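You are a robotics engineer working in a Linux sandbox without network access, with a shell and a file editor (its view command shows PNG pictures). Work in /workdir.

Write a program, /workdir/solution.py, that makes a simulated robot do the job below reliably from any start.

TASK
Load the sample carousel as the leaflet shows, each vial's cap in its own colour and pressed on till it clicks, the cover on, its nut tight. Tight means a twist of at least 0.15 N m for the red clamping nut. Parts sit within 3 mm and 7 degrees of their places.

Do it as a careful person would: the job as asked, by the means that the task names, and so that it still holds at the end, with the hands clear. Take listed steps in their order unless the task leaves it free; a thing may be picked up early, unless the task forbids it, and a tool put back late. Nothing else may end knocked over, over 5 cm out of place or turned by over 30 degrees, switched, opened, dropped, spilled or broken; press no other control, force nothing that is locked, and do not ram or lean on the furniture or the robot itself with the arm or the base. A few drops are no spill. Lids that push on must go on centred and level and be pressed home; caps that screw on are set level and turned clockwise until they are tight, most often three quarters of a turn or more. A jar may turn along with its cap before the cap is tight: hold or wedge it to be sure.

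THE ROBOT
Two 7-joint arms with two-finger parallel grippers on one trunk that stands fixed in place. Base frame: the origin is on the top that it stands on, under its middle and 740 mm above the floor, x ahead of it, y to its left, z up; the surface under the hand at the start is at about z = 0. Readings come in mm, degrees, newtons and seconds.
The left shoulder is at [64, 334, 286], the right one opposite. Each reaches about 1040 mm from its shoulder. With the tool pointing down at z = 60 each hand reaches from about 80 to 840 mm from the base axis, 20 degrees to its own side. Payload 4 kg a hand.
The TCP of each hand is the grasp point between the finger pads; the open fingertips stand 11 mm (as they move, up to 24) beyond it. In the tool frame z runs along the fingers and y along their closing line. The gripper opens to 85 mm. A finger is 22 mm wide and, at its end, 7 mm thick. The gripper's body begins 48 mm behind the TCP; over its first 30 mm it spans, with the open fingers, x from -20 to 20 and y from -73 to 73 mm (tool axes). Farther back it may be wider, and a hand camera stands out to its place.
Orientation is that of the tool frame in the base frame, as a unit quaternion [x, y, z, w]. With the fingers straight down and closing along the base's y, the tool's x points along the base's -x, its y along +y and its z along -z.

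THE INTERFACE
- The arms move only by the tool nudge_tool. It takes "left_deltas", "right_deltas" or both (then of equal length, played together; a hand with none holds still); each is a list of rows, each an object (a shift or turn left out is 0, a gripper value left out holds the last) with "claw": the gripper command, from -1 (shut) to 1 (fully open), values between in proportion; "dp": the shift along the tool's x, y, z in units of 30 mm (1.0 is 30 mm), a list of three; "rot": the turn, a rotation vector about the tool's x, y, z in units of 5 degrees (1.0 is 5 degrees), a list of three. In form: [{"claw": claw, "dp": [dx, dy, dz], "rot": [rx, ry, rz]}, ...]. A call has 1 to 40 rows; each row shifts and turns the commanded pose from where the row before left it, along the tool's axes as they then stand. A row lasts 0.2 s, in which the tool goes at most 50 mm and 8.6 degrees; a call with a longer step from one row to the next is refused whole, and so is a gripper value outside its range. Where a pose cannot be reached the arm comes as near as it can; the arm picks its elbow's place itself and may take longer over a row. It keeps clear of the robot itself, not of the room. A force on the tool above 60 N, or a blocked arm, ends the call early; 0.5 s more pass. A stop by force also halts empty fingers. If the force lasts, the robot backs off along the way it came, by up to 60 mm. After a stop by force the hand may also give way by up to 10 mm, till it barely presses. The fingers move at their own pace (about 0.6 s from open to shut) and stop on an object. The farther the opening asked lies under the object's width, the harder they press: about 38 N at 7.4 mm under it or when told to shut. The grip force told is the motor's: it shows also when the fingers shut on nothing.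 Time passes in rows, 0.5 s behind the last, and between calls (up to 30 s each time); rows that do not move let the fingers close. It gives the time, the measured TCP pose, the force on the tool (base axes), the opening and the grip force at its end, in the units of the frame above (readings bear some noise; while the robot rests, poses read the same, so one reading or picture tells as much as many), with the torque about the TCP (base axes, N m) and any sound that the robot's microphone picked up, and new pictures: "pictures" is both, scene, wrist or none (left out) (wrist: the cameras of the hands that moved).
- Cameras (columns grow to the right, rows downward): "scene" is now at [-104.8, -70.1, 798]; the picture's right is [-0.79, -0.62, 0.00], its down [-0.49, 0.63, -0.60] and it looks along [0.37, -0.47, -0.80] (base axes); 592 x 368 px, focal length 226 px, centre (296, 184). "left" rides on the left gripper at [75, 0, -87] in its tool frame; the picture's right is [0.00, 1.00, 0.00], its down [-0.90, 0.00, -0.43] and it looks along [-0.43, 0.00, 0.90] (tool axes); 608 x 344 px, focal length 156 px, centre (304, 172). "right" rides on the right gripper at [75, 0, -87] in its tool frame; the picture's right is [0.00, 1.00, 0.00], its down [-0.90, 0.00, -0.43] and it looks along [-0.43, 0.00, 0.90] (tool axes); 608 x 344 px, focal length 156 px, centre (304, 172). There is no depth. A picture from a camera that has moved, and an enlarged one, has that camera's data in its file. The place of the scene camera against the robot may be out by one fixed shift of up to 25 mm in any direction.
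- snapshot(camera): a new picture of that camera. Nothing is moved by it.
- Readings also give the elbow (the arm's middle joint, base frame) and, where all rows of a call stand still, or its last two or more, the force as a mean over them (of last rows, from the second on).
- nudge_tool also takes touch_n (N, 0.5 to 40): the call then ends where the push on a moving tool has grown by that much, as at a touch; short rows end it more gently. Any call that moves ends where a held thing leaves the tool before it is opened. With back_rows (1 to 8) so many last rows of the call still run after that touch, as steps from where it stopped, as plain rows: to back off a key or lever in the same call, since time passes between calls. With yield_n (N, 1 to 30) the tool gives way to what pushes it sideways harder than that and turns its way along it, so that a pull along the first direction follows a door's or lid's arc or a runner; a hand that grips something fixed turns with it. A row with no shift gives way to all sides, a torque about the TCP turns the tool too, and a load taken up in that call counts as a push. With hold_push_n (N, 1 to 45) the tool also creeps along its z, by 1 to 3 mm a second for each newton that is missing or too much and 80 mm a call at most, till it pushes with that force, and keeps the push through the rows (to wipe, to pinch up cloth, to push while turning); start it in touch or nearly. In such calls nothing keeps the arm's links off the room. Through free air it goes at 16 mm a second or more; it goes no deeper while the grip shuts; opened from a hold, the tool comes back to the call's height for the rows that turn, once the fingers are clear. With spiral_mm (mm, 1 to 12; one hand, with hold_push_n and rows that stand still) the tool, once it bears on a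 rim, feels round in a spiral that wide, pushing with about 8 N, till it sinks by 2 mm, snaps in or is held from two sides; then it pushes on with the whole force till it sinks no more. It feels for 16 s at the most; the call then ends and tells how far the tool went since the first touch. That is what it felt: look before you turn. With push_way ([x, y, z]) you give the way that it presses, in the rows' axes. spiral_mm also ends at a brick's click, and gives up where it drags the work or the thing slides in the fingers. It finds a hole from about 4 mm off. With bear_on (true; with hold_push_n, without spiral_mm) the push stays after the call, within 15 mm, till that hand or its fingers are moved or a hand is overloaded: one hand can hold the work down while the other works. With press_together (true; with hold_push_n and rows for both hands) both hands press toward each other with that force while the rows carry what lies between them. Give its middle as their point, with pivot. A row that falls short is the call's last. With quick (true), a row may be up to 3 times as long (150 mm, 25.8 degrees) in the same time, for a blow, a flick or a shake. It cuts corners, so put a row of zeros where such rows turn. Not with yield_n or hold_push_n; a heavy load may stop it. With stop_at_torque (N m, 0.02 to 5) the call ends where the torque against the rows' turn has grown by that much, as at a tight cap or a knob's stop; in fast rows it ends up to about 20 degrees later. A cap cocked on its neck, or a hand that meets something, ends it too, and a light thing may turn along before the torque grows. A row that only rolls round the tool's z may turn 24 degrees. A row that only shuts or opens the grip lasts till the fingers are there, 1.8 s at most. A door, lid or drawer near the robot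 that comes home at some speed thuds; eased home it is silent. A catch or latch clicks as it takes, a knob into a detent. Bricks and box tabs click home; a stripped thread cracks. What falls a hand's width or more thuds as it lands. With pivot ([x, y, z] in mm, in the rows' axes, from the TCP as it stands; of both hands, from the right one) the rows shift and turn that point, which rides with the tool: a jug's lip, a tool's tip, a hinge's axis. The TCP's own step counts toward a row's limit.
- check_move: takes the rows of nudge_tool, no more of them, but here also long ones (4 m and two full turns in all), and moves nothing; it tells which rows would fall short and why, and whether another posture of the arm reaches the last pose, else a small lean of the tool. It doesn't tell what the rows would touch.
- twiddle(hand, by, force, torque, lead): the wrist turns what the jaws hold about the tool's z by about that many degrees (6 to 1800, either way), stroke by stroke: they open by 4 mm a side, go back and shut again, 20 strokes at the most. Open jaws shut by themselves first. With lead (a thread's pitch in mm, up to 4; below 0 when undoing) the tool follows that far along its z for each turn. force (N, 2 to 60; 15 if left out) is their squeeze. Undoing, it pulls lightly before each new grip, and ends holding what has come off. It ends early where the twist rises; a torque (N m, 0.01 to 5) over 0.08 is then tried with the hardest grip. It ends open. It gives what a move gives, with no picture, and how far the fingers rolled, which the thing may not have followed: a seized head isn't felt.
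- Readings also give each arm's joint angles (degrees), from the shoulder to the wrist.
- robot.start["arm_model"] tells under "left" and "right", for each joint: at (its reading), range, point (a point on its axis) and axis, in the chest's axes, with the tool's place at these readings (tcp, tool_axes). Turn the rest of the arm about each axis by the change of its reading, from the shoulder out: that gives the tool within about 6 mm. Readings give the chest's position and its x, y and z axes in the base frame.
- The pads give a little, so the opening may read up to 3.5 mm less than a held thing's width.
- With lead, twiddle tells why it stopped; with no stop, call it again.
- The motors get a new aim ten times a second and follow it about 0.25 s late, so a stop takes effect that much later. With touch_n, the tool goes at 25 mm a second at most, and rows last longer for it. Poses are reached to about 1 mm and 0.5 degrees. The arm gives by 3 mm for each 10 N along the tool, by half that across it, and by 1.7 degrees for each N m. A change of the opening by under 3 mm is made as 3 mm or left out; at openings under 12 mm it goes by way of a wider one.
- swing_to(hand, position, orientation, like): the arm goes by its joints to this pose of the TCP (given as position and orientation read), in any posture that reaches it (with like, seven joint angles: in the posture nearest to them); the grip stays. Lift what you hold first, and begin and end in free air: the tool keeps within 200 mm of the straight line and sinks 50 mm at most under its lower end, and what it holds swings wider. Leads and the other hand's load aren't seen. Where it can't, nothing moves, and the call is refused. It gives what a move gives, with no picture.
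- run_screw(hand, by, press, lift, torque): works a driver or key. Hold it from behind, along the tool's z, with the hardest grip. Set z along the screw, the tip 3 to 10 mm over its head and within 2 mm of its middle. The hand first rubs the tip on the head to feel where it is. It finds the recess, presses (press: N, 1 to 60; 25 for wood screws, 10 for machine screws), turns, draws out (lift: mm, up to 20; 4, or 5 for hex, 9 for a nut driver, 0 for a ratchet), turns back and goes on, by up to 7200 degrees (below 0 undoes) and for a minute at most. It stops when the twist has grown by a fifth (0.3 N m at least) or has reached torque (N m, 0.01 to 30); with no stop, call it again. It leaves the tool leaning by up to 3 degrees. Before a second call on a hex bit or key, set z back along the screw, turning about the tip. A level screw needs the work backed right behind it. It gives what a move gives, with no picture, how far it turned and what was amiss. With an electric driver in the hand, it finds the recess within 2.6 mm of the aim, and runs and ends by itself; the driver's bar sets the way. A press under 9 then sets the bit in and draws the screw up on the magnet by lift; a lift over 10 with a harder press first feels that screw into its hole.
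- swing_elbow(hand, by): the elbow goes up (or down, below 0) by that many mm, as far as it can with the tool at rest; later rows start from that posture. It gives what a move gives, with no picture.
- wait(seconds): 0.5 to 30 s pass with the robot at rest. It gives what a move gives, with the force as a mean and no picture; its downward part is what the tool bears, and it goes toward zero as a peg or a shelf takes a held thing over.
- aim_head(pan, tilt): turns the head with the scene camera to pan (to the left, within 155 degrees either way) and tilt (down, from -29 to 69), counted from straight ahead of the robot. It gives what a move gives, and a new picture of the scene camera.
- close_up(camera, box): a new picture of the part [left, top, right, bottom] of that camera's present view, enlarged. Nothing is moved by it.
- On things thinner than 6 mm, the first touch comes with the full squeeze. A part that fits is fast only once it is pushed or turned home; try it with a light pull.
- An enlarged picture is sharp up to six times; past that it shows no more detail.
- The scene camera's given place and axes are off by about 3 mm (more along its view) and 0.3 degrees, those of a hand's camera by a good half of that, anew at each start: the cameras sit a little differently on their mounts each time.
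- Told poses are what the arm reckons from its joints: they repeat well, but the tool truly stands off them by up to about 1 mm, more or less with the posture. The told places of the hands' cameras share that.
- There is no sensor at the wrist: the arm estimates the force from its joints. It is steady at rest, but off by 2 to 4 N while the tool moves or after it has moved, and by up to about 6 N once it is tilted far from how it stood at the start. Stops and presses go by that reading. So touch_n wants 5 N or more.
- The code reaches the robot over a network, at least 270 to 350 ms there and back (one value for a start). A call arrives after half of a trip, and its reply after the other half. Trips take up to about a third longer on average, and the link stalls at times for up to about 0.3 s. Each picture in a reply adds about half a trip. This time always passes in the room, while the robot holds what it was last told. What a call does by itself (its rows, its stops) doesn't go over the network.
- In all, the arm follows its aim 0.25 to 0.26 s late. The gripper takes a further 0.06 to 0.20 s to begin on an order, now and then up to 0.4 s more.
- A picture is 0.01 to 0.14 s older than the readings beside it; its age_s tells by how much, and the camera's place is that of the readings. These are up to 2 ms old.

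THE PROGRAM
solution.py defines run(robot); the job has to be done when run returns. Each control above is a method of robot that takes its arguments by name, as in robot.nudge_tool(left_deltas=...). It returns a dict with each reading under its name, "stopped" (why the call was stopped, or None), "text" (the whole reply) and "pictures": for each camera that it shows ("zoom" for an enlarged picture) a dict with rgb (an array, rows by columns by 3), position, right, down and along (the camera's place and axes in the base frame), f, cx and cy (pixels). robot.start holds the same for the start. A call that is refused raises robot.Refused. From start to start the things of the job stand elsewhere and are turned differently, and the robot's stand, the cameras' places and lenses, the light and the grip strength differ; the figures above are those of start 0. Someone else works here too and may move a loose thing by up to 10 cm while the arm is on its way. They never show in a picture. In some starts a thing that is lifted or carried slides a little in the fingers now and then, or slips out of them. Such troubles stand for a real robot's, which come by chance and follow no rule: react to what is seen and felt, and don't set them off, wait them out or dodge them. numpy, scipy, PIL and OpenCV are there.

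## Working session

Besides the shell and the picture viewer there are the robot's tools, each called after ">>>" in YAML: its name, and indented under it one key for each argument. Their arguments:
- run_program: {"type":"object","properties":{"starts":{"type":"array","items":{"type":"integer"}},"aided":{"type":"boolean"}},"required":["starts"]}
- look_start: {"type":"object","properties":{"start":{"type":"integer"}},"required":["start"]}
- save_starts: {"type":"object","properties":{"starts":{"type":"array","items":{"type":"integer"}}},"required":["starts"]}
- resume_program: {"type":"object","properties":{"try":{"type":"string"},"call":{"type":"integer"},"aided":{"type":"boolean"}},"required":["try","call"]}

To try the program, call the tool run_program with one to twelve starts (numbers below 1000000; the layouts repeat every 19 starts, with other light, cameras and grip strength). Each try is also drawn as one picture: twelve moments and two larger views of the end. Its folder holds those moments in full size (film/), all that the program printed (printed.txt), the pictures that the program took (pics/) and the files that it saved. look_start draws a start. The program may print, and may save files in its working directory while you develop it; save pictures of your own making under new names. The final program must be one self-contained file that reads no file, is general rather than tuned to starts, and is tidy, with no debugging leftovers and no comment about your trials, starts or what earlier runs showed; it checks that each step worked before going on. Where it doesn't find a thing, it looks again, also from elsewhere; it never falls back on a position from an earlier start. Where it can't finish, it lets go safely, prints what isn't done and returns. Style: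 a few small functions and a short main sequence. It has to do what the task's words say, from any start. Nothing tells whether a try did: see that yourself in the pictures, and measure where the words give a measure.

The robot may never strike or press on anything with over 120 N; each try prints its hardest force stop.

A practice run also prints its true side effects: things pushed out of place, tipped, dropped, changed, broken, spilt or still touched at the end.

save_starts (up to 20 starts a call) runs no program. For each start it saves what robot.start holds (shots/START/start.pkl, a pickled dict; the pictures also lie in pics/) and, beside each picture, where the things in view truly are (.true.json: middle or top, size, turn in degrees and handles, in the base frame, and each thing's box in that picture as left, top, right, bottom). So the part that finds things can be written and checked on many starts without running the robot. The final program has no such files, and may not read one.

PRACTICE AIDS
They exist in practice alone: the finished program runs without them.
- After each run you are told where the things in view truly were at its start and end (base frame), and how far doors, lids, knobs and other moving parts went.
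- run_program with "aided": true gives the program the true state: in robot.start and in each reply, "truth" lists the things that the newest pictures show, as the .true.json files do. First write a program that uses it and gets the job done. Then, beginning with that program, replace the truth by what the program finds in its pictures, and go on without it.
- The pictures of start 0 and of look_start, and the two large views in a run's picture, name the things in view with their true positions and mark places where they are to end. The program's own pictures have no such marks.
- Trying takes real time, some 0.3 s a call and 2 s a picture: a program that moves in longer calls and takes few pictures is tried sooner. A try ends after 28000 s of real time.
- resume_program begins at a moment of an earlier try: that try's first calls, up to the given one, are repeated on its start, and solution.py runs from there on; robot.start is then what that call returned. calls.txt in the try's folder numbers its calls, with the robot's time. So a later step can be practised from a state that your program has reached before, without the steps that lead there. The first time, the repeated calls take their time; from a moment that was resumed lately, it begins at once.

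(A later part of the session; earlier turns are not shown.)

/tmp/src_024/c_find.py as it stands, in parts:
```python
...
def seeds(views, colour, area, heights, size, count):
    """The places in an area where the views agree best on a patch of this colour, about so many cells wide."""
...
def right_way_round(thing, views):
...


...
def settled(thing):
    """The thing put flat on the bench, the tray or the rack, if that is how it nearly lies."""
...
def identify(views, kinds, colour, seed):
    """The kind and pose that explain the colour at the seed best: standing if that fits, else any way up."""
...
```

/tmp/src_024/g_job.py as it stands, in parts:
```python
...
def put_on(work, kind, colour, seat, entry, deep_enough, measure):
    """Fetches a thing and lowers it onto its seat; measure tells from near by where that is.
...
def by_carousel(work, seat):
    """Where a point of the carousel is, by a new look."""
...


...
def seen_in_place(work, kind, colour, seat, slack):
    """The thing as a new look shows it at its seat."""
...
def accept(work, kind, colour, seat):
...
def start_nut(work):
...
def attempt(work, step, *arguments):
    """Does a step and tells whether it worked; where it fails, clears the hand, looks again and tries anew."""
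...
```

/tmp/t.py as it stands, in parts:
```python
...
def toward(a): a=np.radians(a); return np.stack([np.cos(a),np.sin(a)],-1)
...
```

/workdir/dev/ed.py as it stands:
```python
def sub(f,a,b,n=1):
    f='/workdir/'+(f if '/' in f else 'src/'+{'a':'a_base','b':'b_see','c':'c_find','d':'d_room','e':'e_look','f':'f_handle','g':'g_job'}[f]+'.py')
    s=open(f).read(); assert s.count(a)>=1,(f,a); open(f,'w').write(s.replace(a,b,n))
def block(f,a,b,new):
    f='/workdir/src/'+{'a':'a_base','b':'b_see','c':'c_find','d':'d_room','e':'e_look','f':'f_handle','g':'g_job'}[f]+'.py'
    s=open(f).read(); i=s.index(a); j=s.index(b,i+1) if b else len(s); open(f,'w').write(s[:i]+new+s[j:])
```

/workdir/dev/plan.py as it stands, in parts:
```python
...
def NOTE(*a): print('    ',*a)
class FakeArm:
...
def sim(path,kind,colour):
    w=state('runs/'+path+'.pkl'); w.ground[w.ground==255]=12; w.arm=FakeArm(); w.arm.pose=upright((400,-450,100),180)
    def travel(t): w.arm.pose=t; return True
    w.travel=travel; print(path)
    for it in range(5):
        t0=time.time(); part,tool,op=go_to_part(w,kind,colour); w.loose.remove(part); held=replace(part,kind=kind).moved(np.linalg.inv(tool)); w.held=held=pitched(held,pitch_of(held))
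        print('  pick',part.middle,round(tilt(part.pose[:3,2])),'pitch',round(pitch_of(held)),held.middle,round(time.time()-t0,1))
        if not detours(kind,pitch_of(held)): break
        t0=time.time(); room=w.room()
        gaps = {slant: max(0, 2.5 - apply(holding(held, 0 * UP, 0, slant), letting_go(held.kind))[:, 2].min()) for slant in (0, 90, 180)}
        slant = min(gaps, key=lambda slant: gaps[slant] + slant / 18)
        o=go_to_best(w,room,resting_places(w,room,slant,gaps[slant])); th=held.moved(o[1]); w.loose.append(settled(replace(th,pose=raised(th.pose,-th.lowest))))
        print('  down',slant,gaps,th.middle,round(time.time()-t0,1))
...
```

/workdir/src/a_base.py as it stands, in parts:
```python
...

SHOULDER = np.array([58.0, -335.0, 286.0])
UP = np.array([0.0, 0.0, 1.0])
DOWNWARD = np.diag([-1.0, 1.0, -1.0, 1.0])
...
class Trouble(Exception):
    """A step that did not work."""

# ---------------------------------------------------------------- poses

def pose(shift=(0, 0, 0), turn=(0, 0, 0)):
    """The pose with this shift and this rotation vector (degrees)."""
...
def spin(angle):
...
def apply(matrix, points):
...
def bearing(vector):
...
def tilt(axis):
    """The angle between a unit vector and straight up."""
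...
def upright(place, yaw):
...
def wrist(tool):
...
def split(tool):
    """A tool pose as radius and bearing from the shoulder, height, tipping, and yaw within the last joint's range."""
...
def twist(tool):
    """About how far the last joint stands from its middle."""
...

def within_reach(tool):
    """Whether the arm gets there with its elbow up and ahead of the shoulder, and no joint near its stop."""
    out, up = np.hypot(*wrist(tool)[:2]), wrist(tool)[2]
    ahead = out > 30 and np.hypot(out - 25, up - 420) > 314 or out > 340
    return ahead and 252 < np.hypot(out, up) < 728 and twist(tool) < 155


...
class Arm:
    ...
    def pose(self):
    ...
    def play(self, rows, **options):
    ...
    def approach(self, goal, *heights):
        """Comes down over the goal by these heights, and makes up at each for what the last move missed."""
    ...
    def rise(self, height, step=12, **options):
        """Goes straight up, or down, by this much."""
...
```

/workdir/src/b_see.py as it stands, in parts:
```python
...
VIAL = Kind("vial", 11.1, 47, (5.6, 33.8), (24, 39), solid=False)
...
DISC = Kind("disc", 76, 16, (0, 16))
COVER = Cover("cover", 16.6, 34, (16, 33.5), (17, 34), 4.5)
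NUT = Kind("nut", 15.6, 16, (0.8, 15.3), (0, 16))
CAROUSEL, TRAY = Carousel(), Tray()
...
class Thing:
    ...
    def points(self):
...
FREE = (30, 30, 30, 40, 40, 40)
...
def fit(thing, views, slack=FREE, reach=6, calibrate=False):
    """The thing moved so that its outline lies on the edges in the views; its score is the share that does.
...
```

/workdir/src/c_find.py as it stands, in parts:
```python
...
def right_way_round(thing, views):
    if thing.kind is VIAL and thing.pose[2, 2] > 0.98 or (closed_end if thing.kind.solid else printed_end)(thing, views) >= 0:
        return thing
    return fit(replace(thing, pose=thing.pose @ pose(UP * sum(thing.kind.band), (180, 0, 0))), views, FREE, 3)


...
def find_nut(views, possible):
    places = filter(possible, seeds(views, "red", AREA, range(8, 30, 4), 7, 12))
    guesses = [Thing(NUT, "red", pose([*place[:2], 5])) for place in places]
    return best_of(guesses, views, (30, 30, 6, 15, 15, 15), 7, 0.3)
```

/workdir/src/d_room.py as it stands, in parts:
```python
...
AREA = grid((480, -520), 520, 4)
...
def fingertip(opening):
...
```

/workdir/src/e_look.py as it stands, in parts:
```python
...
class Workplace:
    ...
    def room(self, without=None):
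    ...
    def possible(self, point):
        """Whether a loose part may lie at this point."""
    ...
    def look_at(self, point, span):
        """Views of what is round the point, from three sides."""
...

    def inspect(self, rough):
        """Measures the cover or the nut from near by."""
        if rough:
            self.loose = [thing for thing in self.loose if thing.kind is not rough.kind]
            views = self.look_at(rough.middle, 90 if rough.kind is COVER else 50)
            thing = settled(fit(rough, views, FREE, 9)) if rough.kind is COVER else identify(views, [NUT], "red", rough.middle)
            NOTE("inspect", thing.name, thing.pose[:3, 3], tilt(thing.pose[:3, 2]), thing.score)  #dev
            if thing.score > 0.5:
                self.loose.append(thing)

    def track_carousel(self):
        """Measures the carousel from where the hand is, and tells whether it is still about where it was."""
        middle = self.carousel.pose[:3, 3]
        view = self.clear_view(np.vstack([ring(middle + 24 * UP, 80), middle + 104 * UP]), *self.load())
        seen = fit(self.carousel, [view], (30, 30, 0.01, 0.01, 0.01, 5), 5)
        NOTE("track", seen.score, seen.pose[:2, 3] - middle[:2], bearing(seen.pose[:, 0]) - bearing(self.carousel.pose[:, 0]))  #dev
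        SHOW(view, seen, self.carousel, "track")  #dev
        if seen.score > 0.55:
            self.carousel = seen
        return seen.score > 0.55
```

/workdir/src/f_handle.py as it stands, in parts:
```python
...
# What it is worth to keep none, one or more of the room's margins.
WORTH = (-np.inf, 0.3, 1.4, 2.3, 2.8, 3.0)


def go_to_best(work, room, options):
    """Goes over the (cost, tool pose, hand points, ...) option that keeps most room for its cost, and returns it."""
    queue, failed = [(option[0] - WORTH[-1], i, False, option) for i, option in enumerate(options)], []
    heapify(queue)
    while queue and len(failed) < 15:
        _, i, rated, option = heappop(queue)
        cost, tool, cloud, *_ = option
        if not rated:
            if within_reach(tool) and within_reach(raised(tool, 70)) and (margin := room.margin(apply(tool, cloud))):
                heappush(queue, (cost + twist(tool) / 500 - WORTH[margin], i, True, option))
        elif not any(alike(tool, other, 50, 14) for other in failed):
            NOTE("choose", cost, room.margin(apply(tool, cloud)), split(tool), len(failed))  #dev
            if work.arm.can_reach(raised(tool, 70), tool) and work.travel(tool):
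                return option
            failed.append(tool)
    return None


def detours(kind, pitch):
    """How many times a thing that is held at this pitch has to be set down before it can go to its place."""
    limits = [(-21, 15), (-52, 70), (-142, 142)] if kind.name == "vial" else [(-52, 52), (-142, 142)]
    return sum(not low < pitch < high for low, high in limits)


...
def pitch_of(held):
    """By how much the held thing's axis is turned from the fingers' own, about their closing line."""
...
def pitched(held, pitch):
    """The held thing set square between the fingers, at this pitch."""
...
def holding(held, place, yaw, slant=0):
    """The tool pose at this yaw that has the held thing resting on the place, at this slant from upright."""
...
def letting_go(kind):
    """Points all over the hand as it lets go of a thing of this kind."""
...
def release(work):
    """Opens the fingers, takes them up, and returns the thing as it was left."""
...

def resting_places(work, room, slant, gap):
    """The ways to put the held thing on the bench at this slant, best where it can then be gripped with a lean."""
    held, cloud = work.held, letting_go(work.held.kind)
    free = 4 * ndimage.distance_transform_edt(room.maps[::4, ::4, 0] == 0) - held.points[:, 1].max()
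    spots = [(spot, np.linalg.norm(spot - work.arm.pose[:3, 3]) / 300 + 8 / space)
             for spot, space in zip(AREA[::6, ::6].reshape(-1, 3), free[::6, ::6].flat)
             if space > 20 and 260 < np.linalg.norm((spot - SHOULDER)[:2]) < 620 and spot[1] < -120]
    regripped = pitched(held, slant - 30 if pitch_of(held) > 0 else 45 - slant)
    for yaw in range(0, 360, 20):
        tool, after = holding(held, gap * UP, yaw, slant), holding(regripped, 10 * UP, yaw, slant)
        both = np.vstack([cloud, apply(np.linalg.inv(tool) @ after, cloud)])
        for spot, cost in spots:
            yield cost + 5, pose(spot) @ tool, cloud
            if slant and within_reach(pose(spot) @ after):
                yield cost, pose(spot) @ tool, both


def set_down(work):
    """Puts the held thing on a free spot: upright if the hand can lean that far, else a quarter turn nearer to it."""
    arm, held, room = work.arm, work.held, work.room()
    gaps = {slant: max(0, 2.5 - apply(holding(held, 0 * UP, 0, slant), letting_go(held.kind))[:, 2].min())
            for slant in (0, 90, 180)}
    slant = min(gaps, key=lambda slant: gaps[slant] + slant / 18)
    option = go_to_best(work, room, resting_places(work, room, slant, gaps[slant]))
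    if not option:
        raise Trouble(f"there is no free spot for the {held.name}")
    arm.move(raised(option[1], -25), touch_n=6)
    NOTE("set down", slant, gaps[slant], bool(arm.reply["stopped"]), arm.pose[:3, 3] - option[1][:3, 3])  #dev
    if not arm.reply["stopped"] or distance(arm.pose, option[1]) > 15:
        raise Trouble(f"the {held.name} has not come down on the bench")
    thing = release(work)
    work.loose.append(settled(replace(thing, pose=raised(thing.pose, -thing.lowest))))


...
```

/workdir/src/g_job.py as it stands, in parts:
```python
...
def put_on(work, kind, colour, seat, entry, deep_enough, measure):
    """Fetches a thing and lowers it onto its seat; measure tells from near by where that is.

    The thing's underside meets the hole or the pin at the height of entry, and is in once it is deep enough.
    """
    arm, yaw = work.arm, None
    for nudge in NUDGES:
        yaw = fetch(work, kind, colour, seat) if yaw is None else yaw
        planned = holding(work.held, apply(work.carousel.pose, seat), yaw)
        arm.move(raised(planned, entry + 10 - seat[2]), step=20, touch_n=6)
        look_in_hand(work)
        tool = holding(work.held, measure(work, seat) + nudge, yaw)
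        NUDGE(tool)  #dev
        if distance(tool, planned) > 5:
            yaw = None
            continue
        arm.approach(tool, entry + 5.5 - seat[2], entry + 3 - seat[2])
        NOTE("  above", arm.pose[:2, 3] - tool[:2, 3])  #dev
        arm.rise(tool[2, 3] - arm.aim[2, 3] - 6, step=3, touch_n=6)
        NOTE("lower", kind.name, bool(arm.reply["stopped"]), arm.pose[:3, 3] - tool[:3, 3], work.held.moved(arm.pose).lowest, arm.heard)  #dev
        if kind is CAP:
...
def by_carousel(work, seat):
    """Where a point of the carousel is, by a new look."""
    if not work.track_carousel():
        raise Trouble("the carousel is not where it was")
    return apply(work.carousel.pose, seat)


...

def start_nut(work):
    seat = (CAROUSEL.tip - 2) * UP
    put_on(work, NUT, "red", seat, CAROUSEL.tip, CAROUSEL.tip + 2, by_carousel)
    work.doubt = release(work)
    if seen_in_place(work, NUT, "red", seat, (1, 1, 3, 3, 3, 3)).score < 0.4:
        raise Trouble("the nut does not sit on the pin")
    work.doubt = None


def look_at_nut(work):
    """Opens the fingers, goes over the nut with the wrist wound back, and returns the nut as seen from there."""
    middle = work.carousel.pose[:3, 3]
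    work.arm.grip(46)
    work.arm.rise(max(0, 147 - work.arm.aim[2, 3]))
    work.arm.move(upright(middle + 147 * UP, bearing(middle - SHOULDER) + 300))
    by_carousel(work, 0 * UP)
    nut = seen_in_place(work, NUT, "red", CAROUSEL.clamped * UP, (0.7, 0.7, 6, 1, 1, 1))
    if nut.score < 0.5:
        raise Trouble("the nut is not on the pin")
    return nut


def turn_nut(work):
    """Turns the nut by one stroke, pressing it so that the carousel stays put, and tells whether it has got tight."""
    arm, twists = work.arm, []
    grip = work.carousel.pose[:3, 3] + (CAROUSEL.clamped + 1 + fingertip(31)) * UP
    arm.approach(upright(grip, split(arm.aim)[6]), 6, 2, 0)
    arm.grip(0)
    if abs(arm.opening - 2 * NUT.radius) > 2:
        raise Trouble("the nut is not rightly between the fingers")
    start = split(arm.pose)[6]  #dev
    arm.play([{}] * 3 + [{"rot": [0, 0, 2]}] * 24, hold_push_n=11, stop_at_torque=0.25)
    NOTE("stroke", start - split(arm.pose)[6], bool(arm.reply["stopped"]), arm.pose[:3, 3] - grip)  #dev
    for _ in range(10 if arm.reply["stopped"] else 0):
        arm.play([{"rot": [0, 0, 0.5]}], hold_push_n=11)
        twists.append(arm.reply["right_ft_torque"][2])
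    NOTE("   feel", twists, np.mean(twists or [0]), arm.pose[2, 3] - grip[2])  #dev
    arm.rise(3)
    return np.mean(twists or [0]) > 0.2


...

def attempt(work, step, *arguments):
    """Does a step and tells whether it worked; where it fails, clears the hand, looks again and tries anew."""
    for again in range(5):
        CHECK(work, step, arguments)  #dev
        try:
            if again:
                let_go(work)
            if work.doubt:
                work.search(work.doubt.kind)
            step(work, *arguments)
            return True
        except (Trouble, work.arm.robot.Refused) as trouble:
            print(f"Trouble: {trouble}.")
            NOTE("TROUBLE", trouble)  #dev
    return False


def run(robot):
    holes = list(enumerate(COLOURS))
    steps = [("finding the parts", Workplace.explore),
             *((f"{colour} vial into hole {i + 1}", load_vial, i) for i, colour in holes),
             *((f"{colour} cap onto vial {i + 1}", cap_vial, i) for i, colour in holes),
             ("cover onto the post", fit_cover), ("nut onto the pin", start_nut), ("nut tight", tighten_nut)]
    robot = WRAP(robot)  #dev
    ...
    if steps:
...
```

```bash
cd /workdir; cat > /tmp/e.py <<'E'
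exec(open('/workdir/dev/ed.py').read())
block('a','def within_reach(','# ------------------------------------------------','''def joints(tool):
    """The bends of shoulder and elbow, the forearm's roll and the wrist's bend, with the elbow right on top."""
    out, length = wrist(tool), np.linalg.norm(wrist(tool))
    cosines = [(near ** 2 + length ** 2 - far ** 2) / (2 * near * length) for near, far in ((420, 314), (314, 420))]
    upper, lower = np.degrees(np.arccos(np.clip(cosines, -1, 1)))
    forearm = spin(bearing(out)) @ pose(turn=(0, tilt(out / length) + lower, 0))
    fingers = forearm[:3, :3].T @ tool[:3, 2]
    return np.array([tilt(out / length) - upper, upper + lower, bearing(fingers), tilt(fingers)])


def within_reach(tool):
    """Whether the arm gets there with its elbow ahead of the shoulder and no joint near its stop."""
    return 252 < np.linalg.norm(wrist(tool)) < 728 and joints(tool)[0] > 3.4 and twist(tool) < 155


def strain(tool):
    """How awkward a pose is: little for a twisted wrist, much for a lean that takes joints out of their easy range."""
    excess = abs(np.append(joints(tool), twist(tool)) - (60, 65, 0, 62, 0)) - (50, 65, 45, 42, 125)
    return twist(tool) / 500 + tilt(-tool[:3, 2]) / 45 * excess.clip(0).sum() / 15


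''')
sub('f','cost + twist(tool) / 500 - WORTH[margin]','cost + strain(tool) - WORTH[margin]')
sub('f','''    limits = [(-21, 15), (-52, 70), (-142, 142)] if kind.name == "vial" else [(-52, 52), (-142, 142)]
    return sum(not low < pitch < high for low, high in limits)''','''    limits = [(-21, 15), (-52, 52)] if kind.name == "vial" else [(-39, 39), (-58, 58)]
    return sum(not low < pitch < high for low, high in [*limits, (-142, 142)])''')
block('f','def resting_places(','def set_down(','''def resting_places(work, room, slant, gap):
    """The ways to put the held thing on the bench at this slant, best where it can then be gripped with a lean.

    The costs vary by chance, so that another try takes another spot.
    """
    held, cloud = work.held, letting_go(work.held.kind)
    free = 4 * ndimage.distance_transform_edt(room.maps[::4, ::4, 0] == 0) - held.points[:, 1].max()
    spots = [(spot, np.linalg.norm(spot - work.arm.pose[:3, 3]) / 400 + 12 / space + CHANCE.uniform(0, 0.4))
             for spot, space in zip(AREA[::6, ::6].reshape(-1, 3), free[::6, ::6].flat)
             if space > 20 and 260 < np.linalg.norm((spot - SHOULDER)[:2]) < 660 and work.possible(spot)]
    for yaw in range(0, 360, 20):
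        tool = holding(held, gap * UP, yaw, slant)
        after = holding(pitched(held, 45 - slant), 10 * UP, yaw + 180 * (pitch_of(held) > 0), slant)
        both = np.vstack([cloud, apply(np.linalg.inv(tool) @ after, cloud)])
        for spot, cost in spots:
            yield cost + 6, pose(spot) @ tool, cloud
            if slant and within_reach(pose(spot) @ after):
                yield cost + strain(pose(spot) @ after), pose(spot) @ tool, both


''')
sub('f','slant / 18','slant / 10')
sub('f','''WORTH = (-np.inf, 0.3, 1.4, 2.3, 2.8, 3.0)
''','''WORTH = (-np.inf, 0.3, 1.4, 2.3, 2.8, 3.0)
CHANCE = np.random.default_rng(0)
''')
sub('g','''        tool = holding(work.held, measure(work, seat) + nudge, yaw)
''','''        drift = 0.45 * toward(split(planned)[1])
        tool = holding(work.held, measure(work, seat) + nudge - drift, yaw)
''')
sub('g','''    The thing's underside meets the hole or the pin at the height of entry, and is in once it is deep enough.
''','''    The thing's underside meets the hole or the pin at the height of entry, and is in once it is deep enough.
    The aim allows for the hand's drift away from the shoulder as it sinks.
''')
sub('g','''    if not work.track_carousel():
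        raise''','''    if not work.track_carousel():
        work.doubt = work.doubt or work.carousel
        raise''')
block('g','def start_nut(','def attempt(','''def start_nut(work):
    seat = (CAROUSEL.tip - 2) * UP
    put_on(work, NUT, "red", seat, CAROUSEL.tip, CAROUSEL.tip + 2, by_carousel)
    work.doubt = release(work)
    if seen_in_place(work, NUT, "red", seat, (1, 1, 3, 3, 3, 3)).score < 0.4:
        raise Trouble("the nut does not sit on the pin")
    accept(work, NUT, "red", seat)


def look_at_nut(work):
    """Goes over the nut with the wrist wound back, and returns the nut as seen from there."""
    middle = work.carousel.pose[:3, 3]
    work.arm.rise(max(0, 147 - work.arm.aim[2, 3]))
    work.travel(upright(middle + 147 * UP, bearing(middle - SHOULDER) + 300))
    by_carousel(work, 0 * UP)
    nut = seen_in_place(work, NUT, "red", CAROUSEL.clamped * UP, (0.7, 0.7, 6, 1, 1, 1))
    if nut.score < 0.5:
        work.doubt = work.loaded.pop()
        raise Trouble("the nut is not on the pin")
    return nut


def turn_nut(work):
    """Turns the nut by one stroke, pressing it so that the carousel stays put, and returns the twist at its end.

    The torque reading drifts while the arm moves, so the twist is taken as its drop when the fingers open.
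    """
    arm = work.arm
    grip = work.carousel.pose[:3, 3] + (CAROUSEL.clamped + 1 + fingertip(31)) * UP
    arm.approach(upright(grip, split(arm.aim)[6]), 6, 2, 0)
    arm.grip(0)
    if abs(arm.opening - 2 * NUT.radius) > 2:
        raise Trouble("the nut is not rightly between the fingers")
    start = split(arm.pose)[6]  #dev
    arm.play([{}] * 3 + [{"rot": [0, 0, 2]}] * 22, hold_push_n=11, stop_at_torque=0.25)
    NOTE("stroke", start - split(arm.pose)[6], bool(arm.reply["stopped"]), arm.pose[:3, 3] - grip)  #dev
    arm.play([{"rot": [0, 0, 1.5]}] * 3, hold_push_n=11)
    wound = arm.reply["right_ft_torque"][2]
    arm.grip(46)
    arm.aim = arm.pose
    NOTE("   feel", [wound, arm.reply["right_ft_torque"][2]], wound - arm.reply["right_ft_torque"][2], arm.pose[2, 3] - grip[2])  #dev
    return wound - arm.reply["right_ft_torque"][2]


def fit_nut(work):
    if work.loaded[-1].kind is not NUT:
        start_nut(work)
    work.arm.grip(46)
    look_at_nut(work)
    for _ in range(20):
        tight = turn_nut(work) > TIGHT
        if look_at_nut(work).lowest < CAROUSEL.clamped + 2 and tight:
            return
    raise Trouble("the nut does not get tight")


''')
sub('g','''("nut onto the pin", start_nut), ("nut tight", tighten_nut)]''','''("nut on and tight", fit_nut)]''')
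sub('a','''
SHOULDER =''','''# The twist (N m) from which the nut counts as tight, with some reserve over the 0.15 that is asked.
TIGHT = 0.22

SHOULDER =''')
sub('c','''    places = filter(possible, seeds(views, "red", AREA, range(8, 30, 4), 7, 12))
    guesses = [Thing(NUT, "red", pose([*place[:2], 5])) for place in places]
''','''    on_cover = CAROUSEL.covered + DISC.height
    guesses = [Thing(NUT, "red", pose([*place[:2], floor])) for floor in (5, on_cover)
               for place in seeds(views, "red", AREA, floor + np.arange(3, 25, 4), 7, 12) if possible(place)]
''')
block('e','    def inspect(','    def track_carousel(','''    def inspect(self, rough):
        """Measures the cover or the nut from near by."""
        if rough:
            self.loose = [thing for thing in self.loose if thing.kind is not rough.kind]
            views = self.look_at(rough.middle, 90 if rough.kind is COVER else 50)
            thing = settled(right_way_round(fit(fit(rough, views, FREE, 9), views, FREE, 4), views))
            if thing.kind is NUT and thing.score < 0.8:
                thing = identify(views, [NUT], "red", rough.middle)
            NOTE("inspect", thing.name, thing.pose[:3, 3], tilt(thing.pose[:3, 2]), thing.score)  #dev
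            if thing.score > 0.5:
                self.loose.append(thing)

''')
sub('c','''    if thing.kind is VIAL and thing.pose[2, 2] > 0.98 or (closed_end if thing.kind.solid else printed_end)(thing, views) >= 0:
        return thing''','''    plain = thing.kind is COVER or thing.kind is VIAL and thing.pose[2, 2] > 0.98
    if plain or (closed_end if thing.kind.solid else printed_end)(thing, views) >= 0:
        return thing''')
E
python /tmp/e.py; sed -i 's/slant \/ 18/slant \/ 10/; s/print(.    .,\*a)/print("    ",*a[1:],joints(join(a[3])).round())/' dev/plan.py; sed -i "s/^  sim('024_start11.*/  sim('025_start68\/state0098',VIAL,'blue'); sim('025_start70\/state0205',VIAL,'orange'); sim('025_start63\/state0143',VIAL,'green'); sim('024_start13\/state0097',VIAL,'blue'); sim('025_start72\/state0097',VIAL,'blue')/" dev/plan.py;  OMP_NUM_THREADS=1 python dev/plan.py 2>&1 | sed 's/np.float64//g' | cut -c1-140 | tail -60
```

```text
025_start68/state0098
     6.647058823529411 5 [ 373.68    3.82 -253.4    -0.      0.      0.     48.62] 0 [ 35. 120.   0.  25.]
  pick [ 425.56 -316.13   11.1 ] 90 pitch -90 [ 8.   0.  21.5] 0.3
     1.1086939356367875 5 [ 564.67  -21.71 -253.4     0.     -0.     -0.    260.  ] 0 [51. 80.  0. 49.]
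  down 90 {0: (80.99999999999991), 90: 0, 180: (47.000000000000114)} [ 584.  -536.    11.1] 0.7
     5.67494675475285 5 [ 567.76  -23.13 -258.92   41.36   -7.29   -0.    260.  ] 0 [69. 57. 35. 82.]
  pick [ 584.  -536.    11.1] 90 pitch -48 [ 5.95  0.   26.85] 0.2
     6.317697505471176 5 [ 562.8   -20.03 -240.11   47.27    8.34    0.    100.  ] 0 [ 79.  31.  32. 106.]
  down 0 {0: 0, 90: (0.9898711463796097), 180: (263.07237353639533)} [ 584.  -512.    23.5] 0.2
     0.0 5 [ 554.98  -18.6  -236.      0.     -0.     -0.    165.  ] 0 [49. 82.  0. 50.]
  pick [ 584.  -512.    23.5] 0 pitch 0 [ 0.   0.  26.5] 0.3
025_start70/state0205
     6.647058823529414 5 [ 361.34    5.33 -253.4     0.      0.      0.     42.15] 0 [ 35. 122.   0.  23.]
  pick [ 411.85 -306.82   11.1 ] 90 pitch -90 [ 8.   0.  21.5] 0.3
     1.255093576832741 5 [ 292.63   10.86 -253.4     0.      0.      0.    280.  ] 0 [ 31. 135.   0.  14.]
  down 90 {0: (81.00000000000006), 90: 0, 180: (46.999999999999964)} [ 344.  -272.    11.1] 0.6
     5.674946754752853 5 [ 292.77    8.04 -258.92   41.36    7.29    0.    280.  ] 0 [ 48. 122.  46.  48.]
  pick [ 344.  -272.    11.1] 90 pitch -48 [ 5.95  0.   26.85] 0.2
     6.758671062252705 5 [ 285.63   30.55 -240.11   41.57   24.      0.    120.  ] 0 [ 49. 122.  46.  54.]
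  down 0 {0: 0, 90: (0.9898711463796204), 180: (263.0723735363953)} [ 296.  -176.    23.5] 0.3
     0.0 5 [ 286.23   33.75 -236.      0.     -0.     -0.    180.  ] 0 [ 27. 135.   0.  17.]
  pick [ 296.  -176.    23.5] 0 pitch 0 [ 0.   0.  26.5] 0.3
025_start63/state0143
     6.664836601307191 5 [ 461.46   -7.9  -256.5     4.56   -3.91   -0.    229.39] 0 [ 41. 106.  11.  30.]
  pick [ 511.14 -403.     11.1 ] 90 pitch 96 [-7.96  0.   17.66] 0.2
     0.7196992378033352 5 [ 513.09  -12.49 -256.5    -5.91    1.04    0.     80.  ] 0 [47. 92. -9. 42.]
  down 90 {0: (62.126873694032284), 90: 0, 180: (86.62399717498451)} [ 560.  -440.    11.1] 0.7
     5.674946754752852 5 [ 514.06  -14.31 -258.92   41.36   -7.29   -0.    260.  ] 0 [60. 79. 41. 68.]
  pick [ 560.  -440.    11.1] 90 pitch -48 [ 5.95  0.   26.85] 0.2
     6.680856606702766 5 [ 464.36   -5.79 -240.11   41.57   24.      0.    120.  ] 0 [67. 63. 27. 92.]
  down 0 {0: 0, 90: (0.9898711463796452), 180: (263.0723735363953)} [ 512.  -368.    23.5] 0.3
     0.0 5 [ 455.2    -4.16 -236.      0.     -0.     -0.    150.  ] 0 [ 39. 104.   0.  37.]
  pick [ 512.  -368.    23.5] 0 pitch 0 [ 0.   0.  26.5] 0.3
024_start13/state0097
     5.011924580393155 5 [ 400.75  -23.44 -236.51  -10.19   17.82    0.     29.77] 0 [ 43. 100. -17.  53.]
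  pick [ 412.66 -501.88   26.43] 69 pitch -48 [ 5.95  0.   26.85] 0.3
     6.722509834204222 5 [ 359.99  -46.9  -240.11   41.57   24.      0.    120.  ] 0 [62. 75.  6. 91.]
  down 0 {0: 0, 90: (0.9898711463796879), 180: (263.07237353639533)} [ 296.  -584.    23.5] 0.1
     0.0 5 [ 344.45  -46.29 -236.      0.     -0.     -0.    135.  ] 0 [ 31. 125.   0.  24.]
  pick [ 296.  -584.    23.5] 0 pitch 0 [ 0.   0.  26.5] 0.3
025_start72/state0097
     6.664836601307191 5 [ 230.56   -8.92 -252.03    4.75    3.66    0.    127.64] 0 [ 29. 142.  15.  14.]
  pick [ 289.19 -375.2    11.1 ] 90 pitch -96 [ 7.96  0.   22.16] 0.2
     1.3009979414102295 5 [ 362.12  -49.8  -252.03   -3.86    4.6     0.    220.  ] 0 [ 35. 122. -15.  24.]
  down 90 {0: (102.37812759346741), 90: 0, 180: (37.36828049127532)} [ 296.  -608.    11.1] 0.7
     5.674946754752852 5 [ 362.45  -52.46 -258.92   27.    -32.17   -0.    220.  ] 0 [ 50. 111.  45.  54.]
  pick [ 296.  -608.    11.1] 90 pitch -48 [ 5.95  0.   26.85] 0.2
     6.491755953731929 5 [ 427.84  -46.6  -240.11   41.57   24.      0.    120.  ] 0 [ 70.  54.   7. 103.]
  down 0 {0: 0, 90: (0.9898711463796239), 180: (263.07237353639533)} [ 344.  -632.    23.5] 0.1
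     0.0 5 [ 412.32  -46.08 -236.      0.     -0.     -0.    135.  ] 0 [ 36. 112.   0.  32.]
  pick [ 344.  -632.    23.5] 0 pitch 0 [ 0.   0.  26.5] 0.3
```

```bash
cd /workdir && wc -l src/*.py && ls runs | tail -20
```

```text
  217 src/a_base.py
  258 src/b_see.py
  152 src/c_find.py
   87 src/d_room.py
  212 src/e_look.py
  232 src/f_handle.py
  217 src/g_job.py
 1375 total
024_start12
024_start13
024_start2
024_start4
024_start6
024_start8
024_start9
025_start57
025_start60
025_start62
025_start63
025_start64
025_start68
025_start70
025_start71
025_start72
025_start73
025_start74
025_start75
026_start74
```

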